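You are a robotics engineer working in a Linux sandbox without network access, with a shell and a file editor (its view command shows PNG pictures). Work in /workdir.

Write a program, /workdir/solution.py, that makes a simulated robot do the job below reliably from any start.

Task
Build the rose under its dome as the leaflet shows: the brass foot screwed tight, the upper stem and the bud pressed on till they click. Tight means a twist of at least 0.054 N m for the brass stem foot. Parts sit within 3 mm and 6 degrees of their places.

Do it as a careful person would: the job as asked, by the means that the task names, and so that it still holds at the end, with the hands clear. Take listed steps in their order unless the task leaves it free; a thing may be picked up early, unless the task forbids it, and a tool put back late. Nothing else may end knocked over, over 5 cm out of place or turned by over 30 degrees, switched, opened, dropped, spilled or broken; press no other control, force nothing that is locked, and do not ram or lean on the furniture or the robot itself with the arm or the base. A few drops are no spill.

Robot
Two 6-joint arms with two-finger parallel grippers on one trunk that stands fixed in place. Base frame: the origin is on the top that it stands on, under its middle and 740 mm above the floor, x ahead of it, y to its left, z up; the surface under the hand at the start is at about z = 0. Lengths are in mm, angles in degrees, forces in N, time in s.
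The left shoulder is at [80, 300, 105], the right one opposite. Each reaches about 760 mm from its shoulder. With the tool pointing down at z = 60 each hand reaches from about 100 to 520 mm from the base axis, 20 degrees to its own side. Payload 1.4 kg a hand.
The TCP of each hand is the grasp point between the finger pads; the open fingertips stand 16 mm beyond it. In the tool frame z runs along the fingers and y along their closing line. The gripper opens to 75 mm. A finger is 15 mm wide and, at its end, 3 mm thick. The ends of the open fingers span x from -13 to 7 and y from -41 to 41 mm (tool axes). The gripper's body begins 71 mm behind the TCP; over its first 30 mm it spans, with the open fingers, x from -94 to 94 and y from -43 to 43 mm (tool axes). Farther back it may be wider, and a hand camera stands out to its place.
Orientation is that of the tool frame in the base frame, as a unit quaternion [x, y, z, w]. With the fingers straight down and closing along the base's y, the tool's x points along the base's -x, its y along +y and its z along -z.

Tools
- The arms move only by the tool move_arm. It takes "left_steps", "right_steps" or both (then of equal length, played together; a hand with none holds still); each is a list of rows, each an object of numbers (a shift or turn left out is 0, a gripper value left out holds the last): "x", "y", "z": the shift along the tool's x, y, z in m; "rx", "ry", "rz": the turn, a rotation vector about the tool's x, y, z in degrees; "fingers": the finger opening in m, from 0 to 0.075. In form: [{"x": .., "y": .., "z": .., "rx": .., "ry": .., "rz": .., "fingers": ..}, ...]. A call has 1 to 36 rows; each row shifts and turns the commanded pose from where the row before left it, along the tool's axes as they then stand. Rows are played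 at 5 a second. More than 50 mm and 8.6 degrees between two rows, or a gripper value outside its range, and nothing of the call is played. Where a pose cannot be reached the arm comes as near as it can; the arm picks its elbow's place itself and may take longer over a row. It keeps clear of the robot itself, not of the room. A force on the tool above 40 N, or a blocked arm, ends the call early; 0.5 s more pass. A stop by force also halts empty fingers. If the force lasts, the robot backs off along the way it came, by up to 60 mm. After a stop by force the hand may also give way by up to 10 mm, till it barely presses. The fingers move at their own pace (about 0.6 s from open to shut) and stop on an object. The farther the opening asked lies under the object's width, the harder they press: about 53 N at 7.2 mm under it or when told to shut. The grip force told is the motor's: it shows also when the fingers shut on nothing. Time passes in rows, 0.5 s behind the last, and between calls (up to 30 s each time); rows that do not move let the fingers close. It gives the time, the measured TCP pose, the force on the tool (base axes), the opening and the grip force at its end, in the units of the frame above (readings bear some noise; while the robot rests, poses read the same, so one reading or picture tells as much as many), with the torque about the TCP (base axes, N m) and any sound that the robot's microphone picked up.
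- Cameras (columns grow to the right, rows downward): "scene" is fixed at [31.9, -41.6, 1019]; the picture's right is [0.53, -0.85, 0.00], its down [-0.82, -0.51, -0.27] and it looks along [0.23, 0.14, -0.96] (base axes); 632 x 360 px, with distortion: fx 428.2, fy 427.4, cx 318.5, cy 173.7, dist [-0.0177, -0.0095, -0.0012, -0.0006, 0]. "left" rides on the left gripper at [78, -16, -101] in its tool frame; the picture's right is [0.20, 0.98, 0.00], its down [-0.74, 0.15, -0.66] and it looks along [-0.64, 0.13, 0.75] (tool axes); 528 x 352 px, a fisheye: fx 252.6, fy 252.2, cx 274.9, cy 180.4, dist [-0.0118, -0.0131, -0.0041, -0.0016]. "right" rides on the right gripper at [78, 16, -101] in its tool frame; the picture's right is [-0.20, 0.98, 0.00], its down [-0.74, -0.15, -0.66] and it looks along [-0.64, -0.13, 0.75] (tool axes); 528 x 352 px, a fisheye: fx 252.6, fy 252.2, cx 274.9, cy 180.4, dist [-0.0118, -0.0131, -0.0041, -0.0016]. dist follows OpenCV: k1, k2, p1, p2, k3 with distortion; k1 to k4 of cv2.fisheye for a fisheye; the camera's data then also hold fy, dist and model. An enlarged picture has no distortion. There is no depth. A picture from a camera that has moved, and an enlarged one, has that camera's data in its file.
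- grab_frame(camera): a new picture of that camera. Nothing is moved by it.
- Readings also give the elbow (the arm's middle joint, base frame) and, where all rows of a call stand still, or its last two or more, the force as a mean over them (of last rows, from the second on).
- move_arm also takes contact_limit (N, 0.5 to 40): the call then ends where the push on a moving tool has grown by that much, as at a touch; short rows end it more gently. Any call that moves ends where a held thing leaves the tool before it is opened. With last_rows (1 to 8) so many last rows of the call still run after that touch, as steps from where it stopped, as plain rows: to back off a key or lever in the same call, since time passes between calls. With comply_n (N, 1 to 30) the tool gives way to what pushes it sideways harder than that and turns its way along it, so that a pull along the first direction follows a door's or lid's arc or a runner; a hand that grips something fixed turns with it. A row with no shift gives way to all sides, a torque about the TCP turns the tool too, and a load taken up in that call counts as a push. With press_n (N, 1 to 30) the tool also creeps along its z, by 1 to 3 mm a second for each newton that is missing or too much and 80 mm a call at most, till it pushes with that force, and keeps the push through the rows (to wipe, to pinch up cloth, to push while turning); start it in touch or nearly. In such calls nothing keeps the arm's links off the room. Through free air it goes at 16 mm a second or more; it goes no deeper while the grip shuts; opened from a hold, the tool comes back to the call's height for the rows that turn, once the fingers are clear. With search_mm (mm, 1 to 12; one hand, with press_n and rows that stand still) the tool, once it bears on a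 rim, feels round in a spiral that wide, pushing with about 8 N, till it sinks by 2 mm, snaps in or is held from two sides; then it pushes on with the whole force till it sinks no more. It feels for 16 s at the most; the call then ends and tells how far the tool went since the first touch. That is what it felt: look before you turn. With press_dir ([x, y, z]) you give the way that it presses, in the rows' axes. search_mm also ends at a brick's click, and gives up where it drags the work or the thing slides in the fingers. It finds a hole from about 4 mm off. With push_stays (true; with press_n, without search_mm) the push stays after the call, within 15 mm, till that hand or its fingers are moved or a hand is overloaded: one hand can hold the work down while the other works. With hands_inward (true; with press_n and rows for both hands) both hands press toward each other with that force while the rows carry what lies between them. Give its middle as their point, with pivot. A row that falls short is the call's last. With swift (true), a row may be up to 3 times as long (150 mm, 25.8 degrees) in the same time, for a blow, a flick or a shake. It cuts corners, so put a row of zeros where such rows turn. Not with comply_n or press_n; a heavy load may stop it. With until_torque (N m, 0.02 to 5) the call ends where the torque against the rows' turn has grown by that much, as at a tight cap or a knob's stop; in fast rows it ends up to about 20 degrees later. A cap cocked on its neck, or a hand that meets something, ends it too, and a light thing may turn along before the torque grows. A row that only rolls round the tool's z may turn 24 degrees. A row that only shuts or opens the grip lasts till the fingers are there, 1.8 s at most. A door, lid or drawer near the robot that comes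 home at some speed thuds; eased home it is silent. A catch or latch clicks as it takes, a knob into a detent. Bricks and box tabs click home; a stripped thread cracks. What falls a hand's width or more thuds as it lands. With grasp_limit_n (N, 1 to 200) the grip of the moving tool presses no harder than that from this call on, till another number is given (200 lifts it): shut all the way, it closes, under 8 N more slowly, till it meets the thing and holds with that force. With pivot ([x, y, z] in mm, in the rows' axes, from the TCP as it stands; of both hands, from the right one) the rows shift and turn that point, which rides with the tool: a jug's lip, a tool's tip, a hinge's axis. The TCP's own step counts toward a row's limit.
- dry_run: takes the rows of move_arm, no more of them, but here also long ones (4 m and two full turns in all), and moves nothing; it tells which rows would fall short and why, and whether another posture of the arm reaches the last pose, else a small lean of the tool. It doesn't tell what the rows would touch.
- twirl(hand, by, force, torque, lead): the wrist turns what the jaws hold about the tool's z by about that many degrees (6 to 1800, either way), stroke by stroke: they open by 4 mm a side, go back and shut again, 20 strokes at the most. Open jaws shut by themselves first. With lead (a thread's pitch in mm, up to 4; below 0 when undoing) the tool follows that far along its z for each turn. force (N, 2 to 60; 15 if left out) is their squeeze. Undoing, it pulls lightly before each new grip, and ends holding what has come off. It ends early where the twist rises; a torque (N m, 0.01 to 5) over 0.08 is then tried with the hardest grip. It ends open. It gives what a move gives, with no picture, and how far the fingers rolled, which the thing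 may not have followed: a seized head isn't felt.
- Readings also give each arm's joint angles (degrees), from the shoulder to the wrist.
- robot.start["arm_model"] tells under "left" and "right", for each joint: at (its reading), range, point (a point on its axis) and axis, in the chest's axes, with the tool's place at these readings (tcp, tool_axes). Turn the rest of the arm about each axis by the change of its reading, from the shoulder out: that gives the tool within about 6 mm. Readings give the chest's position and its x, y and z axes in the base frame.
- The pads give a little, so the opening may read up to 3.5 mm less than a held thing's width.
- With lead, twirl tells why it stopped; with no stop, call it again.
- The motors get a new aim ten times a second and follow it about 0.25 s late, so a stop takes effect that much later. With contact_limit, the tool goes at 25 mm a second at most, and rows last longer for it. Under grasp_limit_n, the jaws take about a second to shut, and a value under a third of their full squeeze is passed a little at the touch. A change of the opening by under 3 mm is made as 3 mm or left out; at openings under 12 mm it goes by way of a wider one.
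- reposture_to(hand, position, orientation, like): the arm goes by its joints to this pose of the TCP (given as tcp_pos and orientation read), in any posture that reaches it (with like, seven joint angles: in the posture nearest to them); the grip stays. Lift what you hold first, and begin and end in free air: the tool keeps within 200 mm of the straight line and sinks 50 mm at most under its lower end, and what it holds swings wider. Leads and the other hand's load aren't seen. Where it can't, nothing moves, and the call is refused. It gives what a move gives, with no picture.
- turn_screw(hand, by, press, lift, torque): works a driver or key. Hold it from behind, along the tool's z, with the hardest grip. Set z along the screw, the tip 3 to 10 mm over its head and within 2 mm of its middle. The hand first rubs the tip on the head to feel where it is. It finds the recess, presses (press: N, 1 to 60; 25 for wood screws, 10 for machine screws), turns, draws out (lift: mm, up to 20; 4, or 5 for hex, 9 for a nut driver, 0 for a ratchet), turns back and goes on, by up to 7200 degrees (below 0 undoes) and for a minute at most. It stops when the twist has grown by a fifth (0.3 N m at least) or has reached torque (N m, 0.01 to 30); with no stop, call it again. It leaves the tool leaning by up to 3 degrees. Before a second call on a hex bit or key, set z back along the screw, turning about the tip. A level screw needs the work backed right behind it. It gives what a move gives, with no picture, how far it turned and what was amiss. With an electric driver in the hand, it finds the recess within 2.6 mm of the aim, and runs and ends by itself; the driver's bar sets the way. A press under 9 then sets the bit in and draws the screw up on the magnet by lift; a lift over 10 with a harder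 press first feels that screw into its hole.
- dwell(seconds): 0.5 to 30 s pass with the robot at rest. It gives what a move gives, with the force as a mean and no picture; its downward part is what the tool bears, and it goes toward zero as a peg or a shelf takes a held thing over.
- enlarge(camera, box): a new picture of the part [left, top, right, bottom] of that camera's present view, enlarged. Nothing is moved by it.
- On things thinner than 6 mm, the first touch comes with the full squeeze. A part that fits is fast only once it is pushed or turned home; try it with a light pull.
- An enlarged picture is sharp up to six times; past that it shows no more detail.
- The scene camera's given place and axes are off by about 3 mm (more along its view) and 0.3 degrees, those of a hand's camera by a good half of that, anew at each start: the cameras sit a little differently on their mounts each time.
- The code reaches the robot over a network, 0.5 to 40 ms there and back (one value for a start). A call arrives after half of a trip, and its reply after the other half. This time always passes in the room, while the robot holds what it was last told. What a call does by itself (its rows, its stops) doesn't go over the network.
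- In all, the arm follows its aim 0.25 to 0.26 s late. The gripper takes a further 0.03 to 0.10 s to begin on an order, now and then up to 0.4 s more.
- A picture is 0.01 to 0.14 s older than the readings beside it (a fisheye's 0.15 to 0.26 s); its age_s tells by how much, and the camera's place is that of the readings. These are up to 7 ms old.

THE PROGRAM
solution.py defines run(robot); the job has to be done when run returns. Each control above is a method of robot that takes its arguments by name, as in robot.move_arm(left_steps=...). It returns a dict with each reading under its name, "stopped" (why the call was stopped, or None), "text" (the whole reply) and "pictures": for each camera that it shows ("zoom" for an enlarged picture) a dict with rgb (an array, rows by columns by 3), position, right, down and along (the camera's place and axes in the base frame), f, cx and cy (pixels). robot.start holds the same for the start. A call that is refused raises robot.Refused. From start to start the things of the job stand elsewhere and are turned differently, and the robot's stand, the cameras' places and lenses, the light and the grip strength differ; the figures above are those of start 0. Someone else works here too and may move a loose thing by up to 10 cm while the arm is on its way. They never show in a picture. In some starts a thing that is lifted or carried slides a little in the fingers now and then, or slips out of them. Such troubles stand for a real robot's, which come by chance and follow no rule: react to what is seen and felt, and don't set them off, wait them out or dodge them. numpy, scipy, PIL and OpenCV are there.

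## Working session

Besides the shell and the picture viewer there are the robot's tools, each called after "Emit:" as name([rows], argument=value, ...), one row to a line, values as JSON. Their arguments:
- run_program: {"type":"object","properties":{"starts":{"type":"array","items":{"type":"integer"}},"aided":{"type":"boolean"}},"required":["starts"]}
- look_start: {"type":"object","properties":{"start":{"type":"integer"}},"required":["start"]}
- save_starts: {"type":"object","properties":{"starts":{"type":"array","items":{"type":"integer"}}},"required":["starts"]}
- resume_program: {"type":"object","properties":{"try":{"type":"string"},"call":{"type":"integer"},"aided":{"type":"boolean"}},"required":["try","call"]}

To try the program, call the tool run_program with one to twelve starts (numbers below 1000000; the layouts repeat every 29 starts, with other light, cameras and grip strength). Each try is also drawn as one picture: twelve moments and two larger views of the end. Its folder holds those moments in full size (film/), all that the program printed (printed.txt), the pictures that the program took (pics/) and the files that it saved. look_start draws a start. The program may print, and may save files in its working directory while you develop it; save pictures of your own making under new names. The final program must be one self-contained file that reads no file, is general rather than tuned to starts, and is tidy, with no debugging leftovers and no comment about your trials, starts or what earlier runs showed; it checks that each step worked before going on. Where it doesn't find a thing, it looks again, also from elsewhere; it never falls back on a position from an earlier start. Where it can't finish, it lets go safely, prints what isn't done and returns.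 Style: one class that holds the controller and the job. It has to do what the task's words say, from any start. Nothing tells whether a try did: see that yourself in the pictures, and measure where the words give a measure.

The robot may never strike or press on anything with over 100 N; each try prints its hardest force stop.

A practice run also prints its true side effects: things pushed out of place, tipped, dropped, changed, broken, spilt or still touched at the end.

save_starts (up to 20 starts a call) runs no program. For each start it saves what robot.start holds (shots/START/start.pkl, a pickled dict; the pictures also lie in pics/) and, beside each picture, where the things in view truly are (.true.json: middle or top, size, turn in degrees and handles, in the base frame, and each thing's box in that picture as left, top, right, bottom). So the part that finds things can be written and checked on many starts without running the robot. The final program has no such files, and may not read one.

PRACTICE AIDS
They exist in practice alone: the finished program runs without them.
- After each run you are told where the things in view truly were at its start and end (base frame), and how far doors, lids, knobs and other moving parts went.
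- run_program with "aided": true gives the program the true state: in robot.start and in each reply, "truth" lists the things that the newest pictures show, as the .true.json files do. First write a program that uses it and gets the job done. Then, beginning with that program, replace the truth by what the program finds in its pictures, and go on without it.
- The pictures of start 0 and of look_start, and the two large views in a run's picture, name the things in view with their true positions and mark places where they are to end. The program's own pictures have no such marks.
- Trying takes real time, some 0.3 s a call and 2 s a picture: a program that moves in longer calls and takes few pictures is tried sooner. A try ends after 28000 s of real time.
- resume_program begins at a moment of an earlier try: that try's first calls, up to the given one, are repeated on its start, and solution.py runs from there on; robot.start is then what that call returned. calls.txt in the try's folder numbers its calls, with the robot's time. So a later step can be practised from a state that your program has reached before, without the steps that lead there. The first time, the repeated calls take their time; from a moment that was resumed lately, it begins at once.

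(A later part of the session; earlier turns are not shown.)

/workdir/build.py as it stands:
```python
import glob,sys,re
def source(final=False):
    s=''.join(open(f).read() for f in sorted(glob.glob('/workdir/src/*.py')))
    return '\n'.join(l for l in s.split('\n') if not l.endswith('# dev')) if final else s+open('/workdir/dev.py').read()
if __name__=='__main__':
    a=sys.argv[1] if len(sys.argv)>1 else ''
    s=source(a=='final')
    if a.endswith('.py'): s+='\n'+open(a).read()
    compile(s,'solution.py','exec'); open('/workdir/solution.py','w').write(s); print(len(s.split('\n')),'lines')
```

View /workdir/tmp/m1.png

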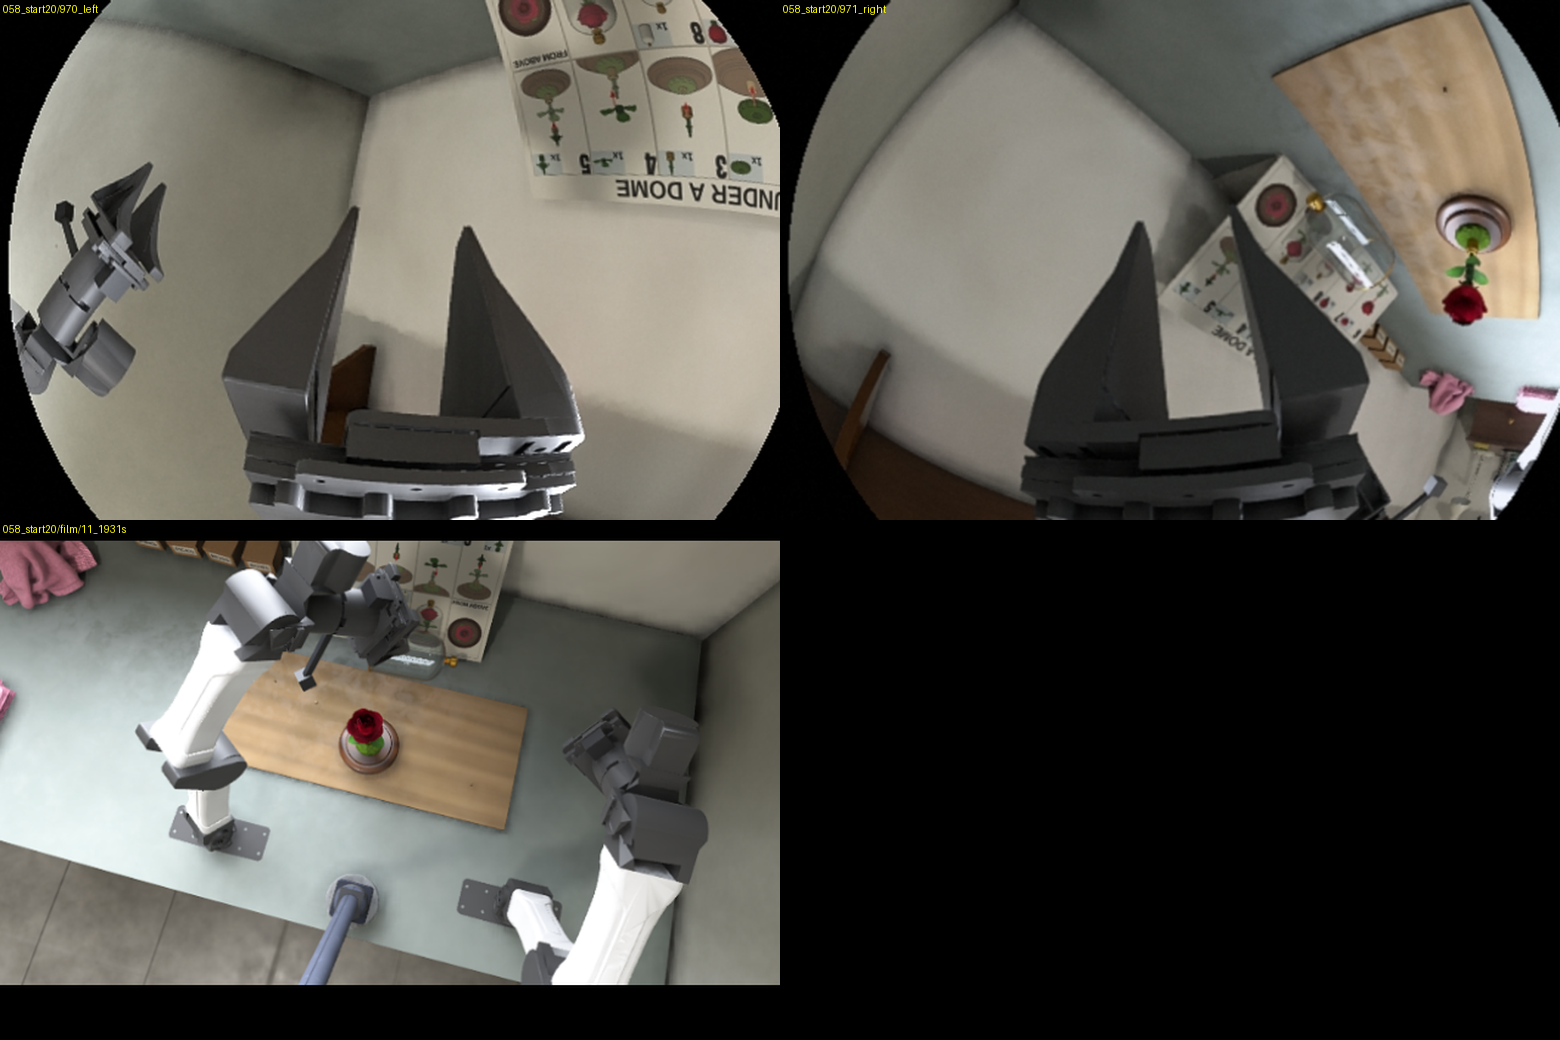

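```bash
cd /workdir && ls && diff -rq src tmp/src_c12; wc -l src/*
```

```text
base.py
build.py
dev.py
ed.py
exp.py
fit.py
ins.py
lab.py
lg.sh
mont.py
off.py
pics
runs
see.py
shots
solution.py
src
start0
t1.py
t2.py
t3.py
t4.py
t5.py
t6.py
tmp
views.py
vis.py
x1.py
x10.py
x11.py
x12.py
x2.py
x20.py
x21.py
x22.py
x23.py
x24.py
x25.py
x26.py
x3.py
x4.py
x5.py
x6.py
x7.py
x8.py
x9.py
xl.py
   267 src/a_geometry.py
   155 src/b_parts.py
   404 src/c_vision.py
   388 src/d_motion.py
   272 src/e_look.py
   211 src/f_find.py
   142 src/g_plan.py
   290 src/h_handle.py
   115 src/i_job.py
  2244 total
```

```bash
cd /workdir && python build.py final && wc solution.py && sed -n 1,430p solution.py
```

```text
2208 lines
  2207  14313 114368 solution.py
"""Builds the rose under its dome with two soft arms, guided by their hand cameras.

Lengths are in mm, angles in degrees, forces in N; poses are 4 x 4 matrices in the base frame.
The arms calibrate themselves on the plinth. Every part is modelled as a solid of revolution
whose outline is fitted to enlarged pictures, on the table and again in the hand.
"""
import re
from contextlib import suppress
from copy import copy
from itertools import product
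from types import SimpleNamespace

import cv2
import numpy as np
from scipy.optimize import least_squares
from scipy.spatial.transform import Rotation

HANDS = ('left', 'right')
SIDE = {'left': -1, 'right': 1}
OTHER = {'left': 'right', 'right': 'left'}
UP = np.array([0., 0., 1.])
DOWNWARD = np.diag([-1., 1., -1.])

# The arm: joint ranges, and how each joint gives way.
LOWER = np.array([-120, -50, 28, -88, 14, -118.])
UPPER = np.array([120, 118, 158, 88, 166, 118.])
FRICTION = np.array([0.6, 0.6, 1.05, 1.3, 1., 0.8])
SCATTER = np.array([0.1, 0.25, 0.25, 0.14, 0.1, 0.12])
BACKLASH = np.array([0.19, 0.06, 0.06, 0.11, 0.1, 0.])
STIFFNESS = np.array([80., 80., 80., 10., 10., 10.])
LEVERS = np.array([5.5, 6., 5.5, 4., 3., 1.6])
WRIST_TO_TCP = np.array([44., 0., 166.3])
TOOL_AT_ZERO = np.array([[0., 0., 1.], [0., 1., 0.], [-1., 0., 0.]])

# What the readings don't tell, as usual values and spreads: joint offsets, shift and turn of the camera,
# bending of shoulder, elbow and wrist under weight, shift and lean of the arm's base.
USUAL_ERRORS = np.r_[0.15, 0.3, np.zeros(10), 0.035, 0.04, 0.17, -0.3, 0, -0.4, 0, -0.77]
ERROR_SPREAD = np.r_[0.35, 0.25, 0.25, [2.5] * 3, [0.4] * 3, [0.2] * 3, 0.02, 0.05, 0.15, [1.] * 3, 0.18, 0.25]

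# High postures from which a hand's camera overlooks the table.
HOME = np.array([0, -22, 80, 80, 90, -55.])
LOOKOUTS = np.array([(15, -10, 85, 83, 115, -90), (60, -20, 90, 83, 115, -90), (45, -20, 90, 83, 90, 0),
                     (20, -10, 85, 83, 75, 90)], float)

# A finger, slice by slice from its tip: z, x of its back, x of its front, thickness.
FINGER = np.array([(16, -5, 7, 3), (4, -14, 7, 6), (-9, -24, 7, 10), (-20, -33, 7, 13), (-30, -42, 7, 17),
                   (-43, -58, 7, 22), (-51, -77, 7, 26), (-60, -94, 7, 29), (-75, -94, 7, 29)], float)


def unit(v):
    v = np.asarray(v, float)
    return v / (np.linalg.norm(v, axis=-1, keepdims=True) + 1e-12)


def norm(v):
    return np.linalg.norm(v, axis=-1)


def turn(axis, angle):
    """Rotation matrices about the x, y or z axis (0, 1, 2)."""
    a = np.radians(angle)
    i, j = (axis + 1) % 3, (axis + 2) % 3
    R = np.zeros(np.shape(a) + (3, 3))
    R[..., axis, axis] = 1
    R[..., i, i] = R[..., j, j] = np.cos(a)
    R[..., j, i] = np.sin(a)
    R[..., i, j] = -np.sin(a)
    return R


def rotation(vector):
    return Rotation.from_rotvec(vector, degrees=True).as_matrix()


def rotvec(R):
    return Rotation.from_matrix(R).as_rotvec(degrees=True)


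def angle_between(a, b):
    return np.degrees(np.arccos(np.clip((unit(a) * unit(b)).sum(-1), -1, 1)))


def tilt_of(T):
    return angle_between(T[..., :3, 2], UP)


def heading_of(v):
    return np.degrees(np.arctan2(v[..., 1], v[..., 0]))


def swing(a, b):
    """The smallest rotation that takes direction a to direction b."""
    return rotation(unit(np.cross(a, b)) * angle_between(a, b))


def pose(R=None, p=(0, 0, 0)):
    R, p = np.eye(3) if R is None else np.asarray(R), np.asarray(p, float)
    T = np.zeros(np.broadcast_shapes(R.shape[:-2], p.shape[:-1]) + (4, 4))
    T[..., :3, :3], T[..., :3, 3], T[..., 3, 3] = R, p, 1
    return T


def inverse(T):
    return np.linalg.inv(T)


def apply(T, points):
    return np.asarray(points, float) @ np.swapaxes(T[..., :3, :3], -1, -2) + (
        T[..., None, :3, 3] if np.ndim(points) > 1 else T[..., :3, 3])


def shifted(T, by):
    return pose(None, by) @ T


def backed(T, by):
    """Tool poses drawn back along their fingers."""
    return T @ pose(None, -by * UP)


def ring(radius, height=0., count=48):
    """Corners of a level circle; the last is the first again."""
    return radius * turn(2, np.linspace(0, 360, count + 1))[:, :, 0] + height * UP


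def grid(*values):
    """All combinations of the values, one flat array for each."""
    return [g.ravel() for g in np.meshgrid(*[np.asarray(v, float) for v in values], indexing='ij')]


def arm_base(hand):
    return np.array([60., -300. * SIDE[hand], 105.])


def chain(hand, q):
    """Tool pose for joint angles q, with shoulder, elbow, forearm end, wrist and wrist motor."""
    q, side = np.moveaxis(np.asarray(q, float), -1, 0), SIDE[hand]
    R = turn(2, side * q[0])
    shoulder = arm_base(hand) + R @ [20., 0, 0]
    R = R @ turn(1, q[1])
    elbow = shoulder + R @ [0, 0, 264.]
    R = R @ turn(1, q[2] - 90)
    forearm = elbow + R @ [245., 0, 60]
    R = R @ turn(1, q[3])
    wrist = forearm + R @ [74.1, 0, 0]
    motor = wrist + R @ [0, 0, 62.]
    R = R @ turn(2, -side * (q[4] - 90)) @ turn(0, side * q[5]) @ TOOL_AT_ZERO
    return pose(R, wrist + R @ WRIST_TO_TCP), (shoulder, elbow, forearm, wrist, motor)


def forward(hand, q):
    return chain(hand, q)[0]


def solve_joints(hand, T):
    """Joint angles for tool poses; NaN where the arm is too short."""
    side, R = SIDE[hand], T[..., :3, :3]
    w = T[..., :3, 3] - R @ WRIST_TO_TCP - arm_base(hand)
    heading = heading_of(w)
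    M = turn(2, -heading) @ R @ TOOL_AT_ZERO.T
    yaw = np.degrees(np.arcsin(np.clip(M[..., 1, 0], -1, 1)))
    pitch = np.arctan2(-M[..., 2, 0], M[..., 0, 0])
    pitch = np.where(pitch < -2.1, pitch + 2 * np.pi, pitch)
    roll = np.degrees(np.arctan2(-M[..., 1, 2], M[..., 1, 1]))
    u = np.hypot(w[..., 0], w[..., 1]) - 20 - 74.1 * np.cos(pitch)
    v = w[..., 2] + 74.1 * np.sin(pitch)
    length = np.hypot(245, 60)
    c = (u * u + v * v - 264 ** 2 - length ** 2) / (2 * 264 * length)
    bend = np.arccos(np.where(abs(c) < 0.98, c, np.nan))
    lift = np.degrees(np.arctan2(u, v) - np.arctan2(length * np.sin(bend), 264 + length * c))
    elbow = np.degrees(bend + np.arctan2(60, 245))
    wrist = np.degrees(pitch) - (lift + elbow - 90)
    return np.stack([side * heading, lift, elbow, wrist, 90 - side * yaw, side * roll], -1)


def jacobian(hand, q):
    """Shift (mm) and turn (degrees) of the tool for one degree of each joint."""
    T, U = forward(hand, q), forward(hand, q + 0.01 * np.eye(6))
    return np.c_[U[:, :3, 3] - T[:3, 3], rotvec(U[:, :3, :3] @ T[:3, :3].T)].T / 0.01


def weight_torques(hand, q):
    """Roughly what the arm's own weight puts on shoulder, elbow and wrist (N m)."""
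    T, (shoulder, elbow, forearm, wrist, _) = chain(hand, q)
    out = unit((shoulder - arm_base(hand)))
    masses = [(1.4, (shoulder + elbow) / 2), (1., (elbow + forearm) / 2), (1.4, wrist + 35 * T[..., :3, 2])]
    return np.stack([sum(m * ((p - joint) * out).sum(-1) for m, p in masses[k:]) * 0.00981
                     for k, joint in enumerate((shoulder, elbow, forearm))], -1)


def lag_terms(hand, q, directions):
    """What a joint's lag behind its command depends on: its direction, and the weight it bears."""
    load = weight_torques(hand, q) @ np.eye(6)[1:4]
    return np.stack([directions, directions * abs(load), load, np.ones(6)], -1)


def yielding(hand, q, force, point):
    """How far the commands must lead the joints for a point of the tool to push with a force."""
    J = jacobian(hand, q)
    lever = forward(hand, q)[:3, :3] @ point
    torques = np.degrees(J[:3].T @ force) / 1000 + J[3:].T @ np.cross(lever, force) / 1000
    return np.degrees(torques / STIFFNESS)


def finger_points(opening):
    """Points on both fingers in the tool frame: [finger, slice, point, xyz]."""
    z, back, front, thick = FINGER.T
    xs = [(front, 0), (front, 1), ((front + back) / 2, 0), ((front + back) / 2, 1), (back, 0), (back, 0.7)]
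    return np.array([np.stack([np.c_[x, s * (opening / 2 + k * thick), z] for x, k in xs], 1) for s in (-1, 1)])


def hand_spheres(hand, opening):
    """Centres and radii of points and spheres that cover the hand, in the tool frame."""
    fingers = finger_points(opening).reshape(-1, 3)
    body = [(x, y, -82, 14) for x in (-82, -44, -6) for y in (-36, 0, 36)]
    body += [(-44, 0, -115, 32), (-44, 0, -145, 32), (15, 0, -118, 9), (40, 8 * SIDE[hand], -116, 9),
             (62, 12 * SIDE[hand], -114, 9), (86, 17 * SIDE[hand], -110, 21)]
    spheres = np.r_[np.c_[fingers, np.zeros(len(fingers))], body]
    return spheres[:, :3], spheres[:, 3]


def arm_spheres(hand, q, opening):
    """Centres and radii of spheres that cover the hand and the arm, and how many are the hand's."""
    T, (shoulder, elbow, forearm, wrist, motor) = chain(hand, q)
    local, radii = hand_spheres(hand, opening)
    links = [(wrist, 36), (motor, 40), (forearm, 42)]
    links += [(forearm + (elbow - forearm) * t, 45) for t in (0.2, 0.4, 0.6, 0.8, 1)]
    links += [(elbow + (shoulder - elbow) * t, 42) for t in (0.2, 0.4, 0.6, 0.8, 1)]
    centres = np.concatenate([apply(T, local), np.stack([p for p, _ in links], -2)], -2)
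    return centres, np.r_[radii, [r for _, r in links]], len(local)


def sphere_gap(a, a_radii, b, b_radii):
    """The least gap between two sets of spheres."""
    squares = (a * a).sum(-1)[..., None] - 2 * a @ np.swapaxes(b, -1, -2) + (b * b).sum(-1)[..., None, :]
    return (np.sqrt(np.maximum(squares, 0)) - a_radii[:, None] - b_radii).min((-1, -2))


def box_distance(points, T, half):
    d = abs((points - T[:3, 3]) @ T[:3, :3]) - half
    return norm(np.maximum(d, 0)) + np.minimum(d.max(-1), 0)


def cylinder_distance(points, T, radius, bottom, top):
    v = points - T[:3, 3]
    height = v @ T[:3, 2]
    out = np.sqrt(np.maximum((v * v).sum(-1) - height ** 2, 0)) - radius
    up = np.maximum(bottom - height, height - top)
    return np.hypot(np.maximum(out, 0), np.maximum(up, 0)) + np.minimum(np.maximum(out, up), 0)


def between(A, B, fractions):
    """Poses on the straight line from A to B."""
    t = np.asarray(fractions, float)[:, None]
    return pose(rotation(t * rotvec(B[:3, :3] @ A[:3, :3].T)) @ A[:3, :3], A[:3, 3] + t * (B[:3, 3] - A[:3, 3]))


def subdivide(corners, step):
    """Joint angles along a polygon, at most step degrees apart."""
    pieces = [np.linspace(a, b, 2 + int(abs(b - a).max() / step))[1:] for a, b in zip(corners, corners[1:])]
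    return np.concatenate([corners[:1]] + pieces)


def eased(count):
    """Fractions of a way that begins and ends gently."""
    t = np.arange(1, count + 1) / count
    return t - np.sin(2 * np.pi * t) / 7


AREA = ((60., 590.), (-520., 600.))
CELL = 2.
BOARD_TOP = 9.
BOARD_HALF = np.array([135., 310., BOARD_TOP])
BOARD_PEGS = np.array([(60, 235), (40, 136), (-60, -226)], float)
LEAFLET_HALF = np.array([40., 220., 160.])
GREEN, RED, BRASS = 1, 2, 3
ABOVE_DOME = 200.
ABOVE_PARTS = 60.
STANDOFF = 32.
LIFT = 42.
AMPLE = 14.
NIP = 0.11
SPINS = np.arange(0, 360, 10.)


def solid(profile, regular=999, wires=(), vague=0.01, **details):
    """A solid of revolution: (radius, height) from the middle of its foot to its top, and further edges.

    Above the height called regular its outline is too ragged to be fitted; vague is the doubt in its size (%)."""
    profile = np.array(profile, float)
    return SimpleNamespace(profile=profile, radius=profile[:, 0].max(), middle=profile[:, 1].max() / 2,
                           regular=regular, wires=wires, vague=vague, **details)


def painted(profile, paints, **details):
    """A solid with convex patches of colour: paints gives each colour from a height on."""
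    shape = solid(profile, **details)
    bands = [(a, b) for a, b in zip(shape.profile, shape.profile[1:]) if b[1] > a[1]]
    patches = [np.r_[ring(*a, 12), ring(*b, 12)] for a, b in bands] + [np.resize(w, (26, 3)) for w in shape.wires]
    shape.patches = np.array(patches)
    shape.paints = [[colour for start, colour in paints if start <= p[:, 2].min()][-1] for p in patches]
    return shape


def hold(height, depth, width, opening, force, release=None, push=0):
    """A way to grip: height on the part, depth along the fingers, width there, opening before, force, and after.

    With a push the fingertips follow the part's slope down while they close."""
    return SimpleNamespace(height=height, depth=depth, width=width, opening=opening, force=force,
                           release=release or opening, push=push)


SOCKET = [(0, 8), (2.8, 8), (2.8, 1.9), (4.7, 0), (7, 0), (7, 10.5)]
BLADE_EDGE = np.array([(8.2, 4.2, 5.3), (11.6, 7.6, 7.5), (15.5, 10.5, 9.5), (20.3, 12.3, 11.3), (25.2, 12.3, 12.1),
                       (30, 10.9, 12.4), (33.9, 8.4, 12.6), (37.3, 5, 12.2), (40.3, 0, 11)])
BLADE = np.r_[BLADE_EDGE, BLADE_EDGE[-2::-1] * [1, -1, 1]]

# hull: cylinders (radius, bottom, top) round the part. seat: its height on the plinth. entry: how far above its
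# seat it meets what it goes on. stop: how far above its seat it is lowered. rests: the tilts at which it may lie.
# grip and tilts: how it is held for mounting. below and above: how it is passed from hand to hand.
PARTS = {
    'plinth': solid([
        (0, 0.5), (61.2, 0.5), (62.65, 2), (62.65, 9.8), (62.15, 11.4), (60.85, 12.9), (58.9, 14), (56.3, 14.7),
        (53.4, 15), (47.75, 15), (47.75, 19.9), (45.15, 23.1), (7.35, 23.1), (7.35, 35), (6.4, 36), (2.8, 36),
        (2.8, 43.4), (1.8, 45), (0, 45)], title='plinth', hull=[(63, 0, 15), (48, 15, 23), (8, 23, 45)], seat=0),
    'moss': painted(
        [(8.4, 0), (27.5, 0), (29, 4), (27.6, 9), (21.4, 11.8), (8.4, 12), (8.4, 0)], [(0, GREEN)],
        title='moss ring', hull=[(29, 0, 12)], seat=23.1, entry=22, stop=0.8, weight=0.1, rests=(0, 180),
        grip=hold(6, 13, 56, 72, 6), tilts=(0, 6, 12), below=hold(6, 13, 56, 72, 6), above=hold(6, 13, 56, 72, 6)),
    'foot': painted([
        (0, 8), (3.2, 8), (3.2, 2), (4.6, 0), (9.7, 0), (9.7, 15.5), (8.9, 15.5), (6, 19.1), (3.5, 19.1), (3.5, 33.1),
        (6.1, 35.1), (6.1, 36.2), (3.3, 36.2), (3.3, 46.7), (2.2, 46.7), (2.2, 53.2), (1, 56.1), (0, 56.1)],
        [(0, BRASS), (19, GREEN)], title='brass foot', hull=[(10, 0, 19), (6, 19, 37), (3.5, 37, 56)], seat=36,
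        entry=9, stop=4.8, weight=0.3, rests=(0, 98), grip=hold(9, 12.3, 18, 32, 25), tilts=(0, 6, 12),
        below=hold(7.5, 12.3, 18, 32, 20), above=hold(42.5, 12, 6, 22, 25)),
    'leaf': painted(
        [(3.7, 0), (7.4, 0), (7.4, 9.4), (6.9, 10.1), (3.7, 10.1), (3.7, 0)], [(0, GREEN)], title='leaf trio',
        wires=[BLADE @ turn(2, a) for a in (0, 120, 240)], hull=[(7.5, 0, 10), (41, 4, 13)], seat=72.2, entry=20,
        stop=5, weight=0.05, rests=(0, 25, 180), grip=hold(8.5, 13.5, 13.6, 21, 15, 19, 6), tilts=(12, 6, 0),
        below=hold(1.5, 14, 13.6, 21, 15), above=hold(8.5, 13.5, 13.6, 21, 15, 19)),
    'stem': painted(SOCKET + [
        (6.4, 11.1), (3.6, 11.1), (3.6, 15.1), (8.5, 19.1), (8.5, 28.3), (3.4, 28.3), (3.4, 34.8), (2.3, 34.8),
        (2.3, 41.1), (1.3, 43.6), (0, 43.6)], [(0, GREEN)], title='upper stem', hull=[(8.5, 0, 28), (3.5, 28, 44)],
        seat=82.7, entry=9.5, stop=2, weight=0.05, rests=(0, 86, 112), grip=hold(23.5, 12.3, 16, 32, 30),
        tilts=(6, 0, 12, 18, 24), below=hold(4.5, 12.3, 13, 28, 20), above=hold(24.5, 12.3, 16, 32, 20)),
    'cup': painted([
        (3.8, 0), (9, 0), (13, 1.3), (16.8, 3), (19.5, 4.8), (22, 7), (24.6, 9.8), (26.9, 13), (28.8, 16.4),
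        (33.5, 27), (26, 27), (22, 17.1), (7, 2.9), (7, 5.8), (3.8, 5.8), (3.8, 0)], [(0, RED)], regular=17, vague=3,
        title='petal cup', hull=[(18, 0, 6), (29, 6, 26)], seat=110.5, entry=16, stop=0.8, weight=0.1,
        rests=(0, 30, 180), grip=hold(25, 6, 58, 75, 6), tilts=(0, 6, 12, 18),
        below=hold(20, 12, 58, 75, 6), above=hold(25, 6, 58, 75, 6)),
    'bud': painted(
        SOCKET + [(12.6, 13), (16, 17), (18.1, 22), (19.25, 28), (18.3, 34.8), (12.8, 41), (0, 41)],
        [(0, GREEN), (10, RED)], regular=30, vague=1.5, title='bud', hull=[(7, 0, 11), (19, 11, 41)], seat=117.5,
        entry=9, stop=2, weight=0.15, rests=(0, 70, 180), grip=hold(29.5, 12, 36.5, 50, 30), tilts=(18, 12, 24, 30, 36),
        below=hold(4.5, 12.3, 13, 28, 25), above=hold(29.5, 12, 36.5, 50, 20)),
    'dome': solid([
        (49.5, 0), (51.8, 0), (51.8, 4.8), (51.4, 4.8), (51.4, 114), (49.7, 124.4), (44.6, 133.9), (36.4, 142.1),
        (25.7, 148.4), (15.9, 151.8), (10.9, 152.9), (5.9, 157), (5.9, 162), (12, 166), (12, 176), (6.5, 180.4),
        (0, 181)], title='dome', hull=[(53, 0, 134), (38, 134, 154), (12, 154, 181)], seat=15, entry=156, stop=1.2,
        weight=1., grip=hold(171, 6, 22.5, 44, 200), tilts=(45, 37, 53, 61, 69), below=None),
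}
LOOSE = ('moss', 'foot', 'leaf', 'stem', 'cup', 'bud')
ORDER = (*LOOSE, 'dome')
CLICKING = ('stem', 'bud')
# How far above or below its seat, and how tilted, a part may be seen once it has been let go there.
SEATED = {'moss': (4, 7), 'foot': (7, 7), 'leaf': (4.5, 7), 'cup': (2.8, 7), 'dome': (3, 1.6)}

# The dome's knob and the band round its rim; the glass has faint, double edges.
DOME_KNOB = solid([(0, 152.9), *PARTS['dome'].profile[10:]])
DOME_BRASS = solid(DOME_KNOB.profile, wires=[ring(51.9, -0.2), ring(51.9, 4.6)])

# The outer and the back edge of a finger that is wide open.
FINGER_EDGES = ([(6.07, 53.18, -31.45), (5.9, 45.13, -11.86), (5.56, 40.7, 14), (5.68, 40, 15.85), (5.69, 38.7, 15.85)],
                [(-19.72, 37.68, -0.34), (-44.52, 39.36, -27.66)])
FINGERS = SimpleNamespace(profile=None, middle=0, vague=0.01,
                          wires=[np.array(edge) * [1, side, 1] for edge in FINGER_EDGES for side in (1, -1)])


def leaflet_pose(edge):
    """The pose of a box behind the leaflet's face, from the pose of its lower edge."""
    return edge @ pose(turn(1, 26.8)) @ pose(None, [LEAFLET_HALF[0], 0, LEAFLET_HALF[2] - 15])


def grasp_pose(grip, tilt, spin):
    """The tool in a part's frame; a positive tilt lowers the camera beside the part."""
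    R = turn(2, spin) @ turn(1, -np.asarray(tilt, float)) @ DOWNWARD
    return pose(R, grip.height * UP - R @ [1, 0, grip.depth])


def hull_points(name, gap=30.):
    """Points on a part's hull."""
    return np.concatenate([ring(radius, h, 8)[1:] for radius, bottom, top in PARTS[name].hull
                           for h in np.linspace(bottom, top, 2 + int((top - bottom) / gap))])


def assembly(names):
    """The plinth with these parts on it, as one solid."""
    pieces = [PARTS[name].profile + [0, PARTS[name].seat] for name in ['plinth', *names]]
    a, b = np.concatenate([p[:-1] for p in pieces]), np.concatenate([p[1:] for p in pieces])
    levels = np.unique(a[:, 1].round(3))
    heights = (levels[:, None] + [-1e-3, 1e-3]).ravel()
    t = (heights[:, None] - a[:, 1]) / (b[:, 1] - a[:, 1] + 1e-9)
    radii = np.where((t >= 0) & (t <= 1), a[:, 0] + t * (b[:, 0] - a[:, 0]), 0).max(1)
    outer = np.c_[radii, np.repeat(levels, 2)].astype(np.float32)
    return solid(cv2.approxPolyDP(outer, 0.08, False)[:, 0])


def grounded(name, R):
    """The pose of a part that is turned by R and touches the floor, with its middle over the origin."""
    shape = PARTS[name]
    return pose(R, -np.r_[R[:2, 2] * shape.middle, (shape.patches @ R[2]).min()])


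def rest_poses(name, place):
    """Poses in which a part may lie with its middle over a place on the floor."""
    shape, poses = PARTS[name], []
    for tilt in shape.rests:
        yaw, spin = grid(np.arange(0, 360, 20 + 40 * bool(shape.wires)) if tilt % 180 else [0],
                         np.arange(0, 120, 20) if shape.wires else [0])
        poses += [shifted(grounded(name, R), place) for R in turn(2, yaw) @ turn(1, tilt) @ turn(2, spin)]
    return poses


def contour(profile, eye, step):
    """Edges of a solid of revolution that show from the eye: points, tangents, normals, is-silhouette."""
    profile = np.asarray(profile, float)
    d = np.diff(profile, axis=0)
    normal = unit(np.c_[d[:, 1], -d[:, 0]])
    distance, heading, rows = np.hypot(eye[0], eye[1]) + 1e-9, np.arctan2(eye[1], eye[0]), []
```

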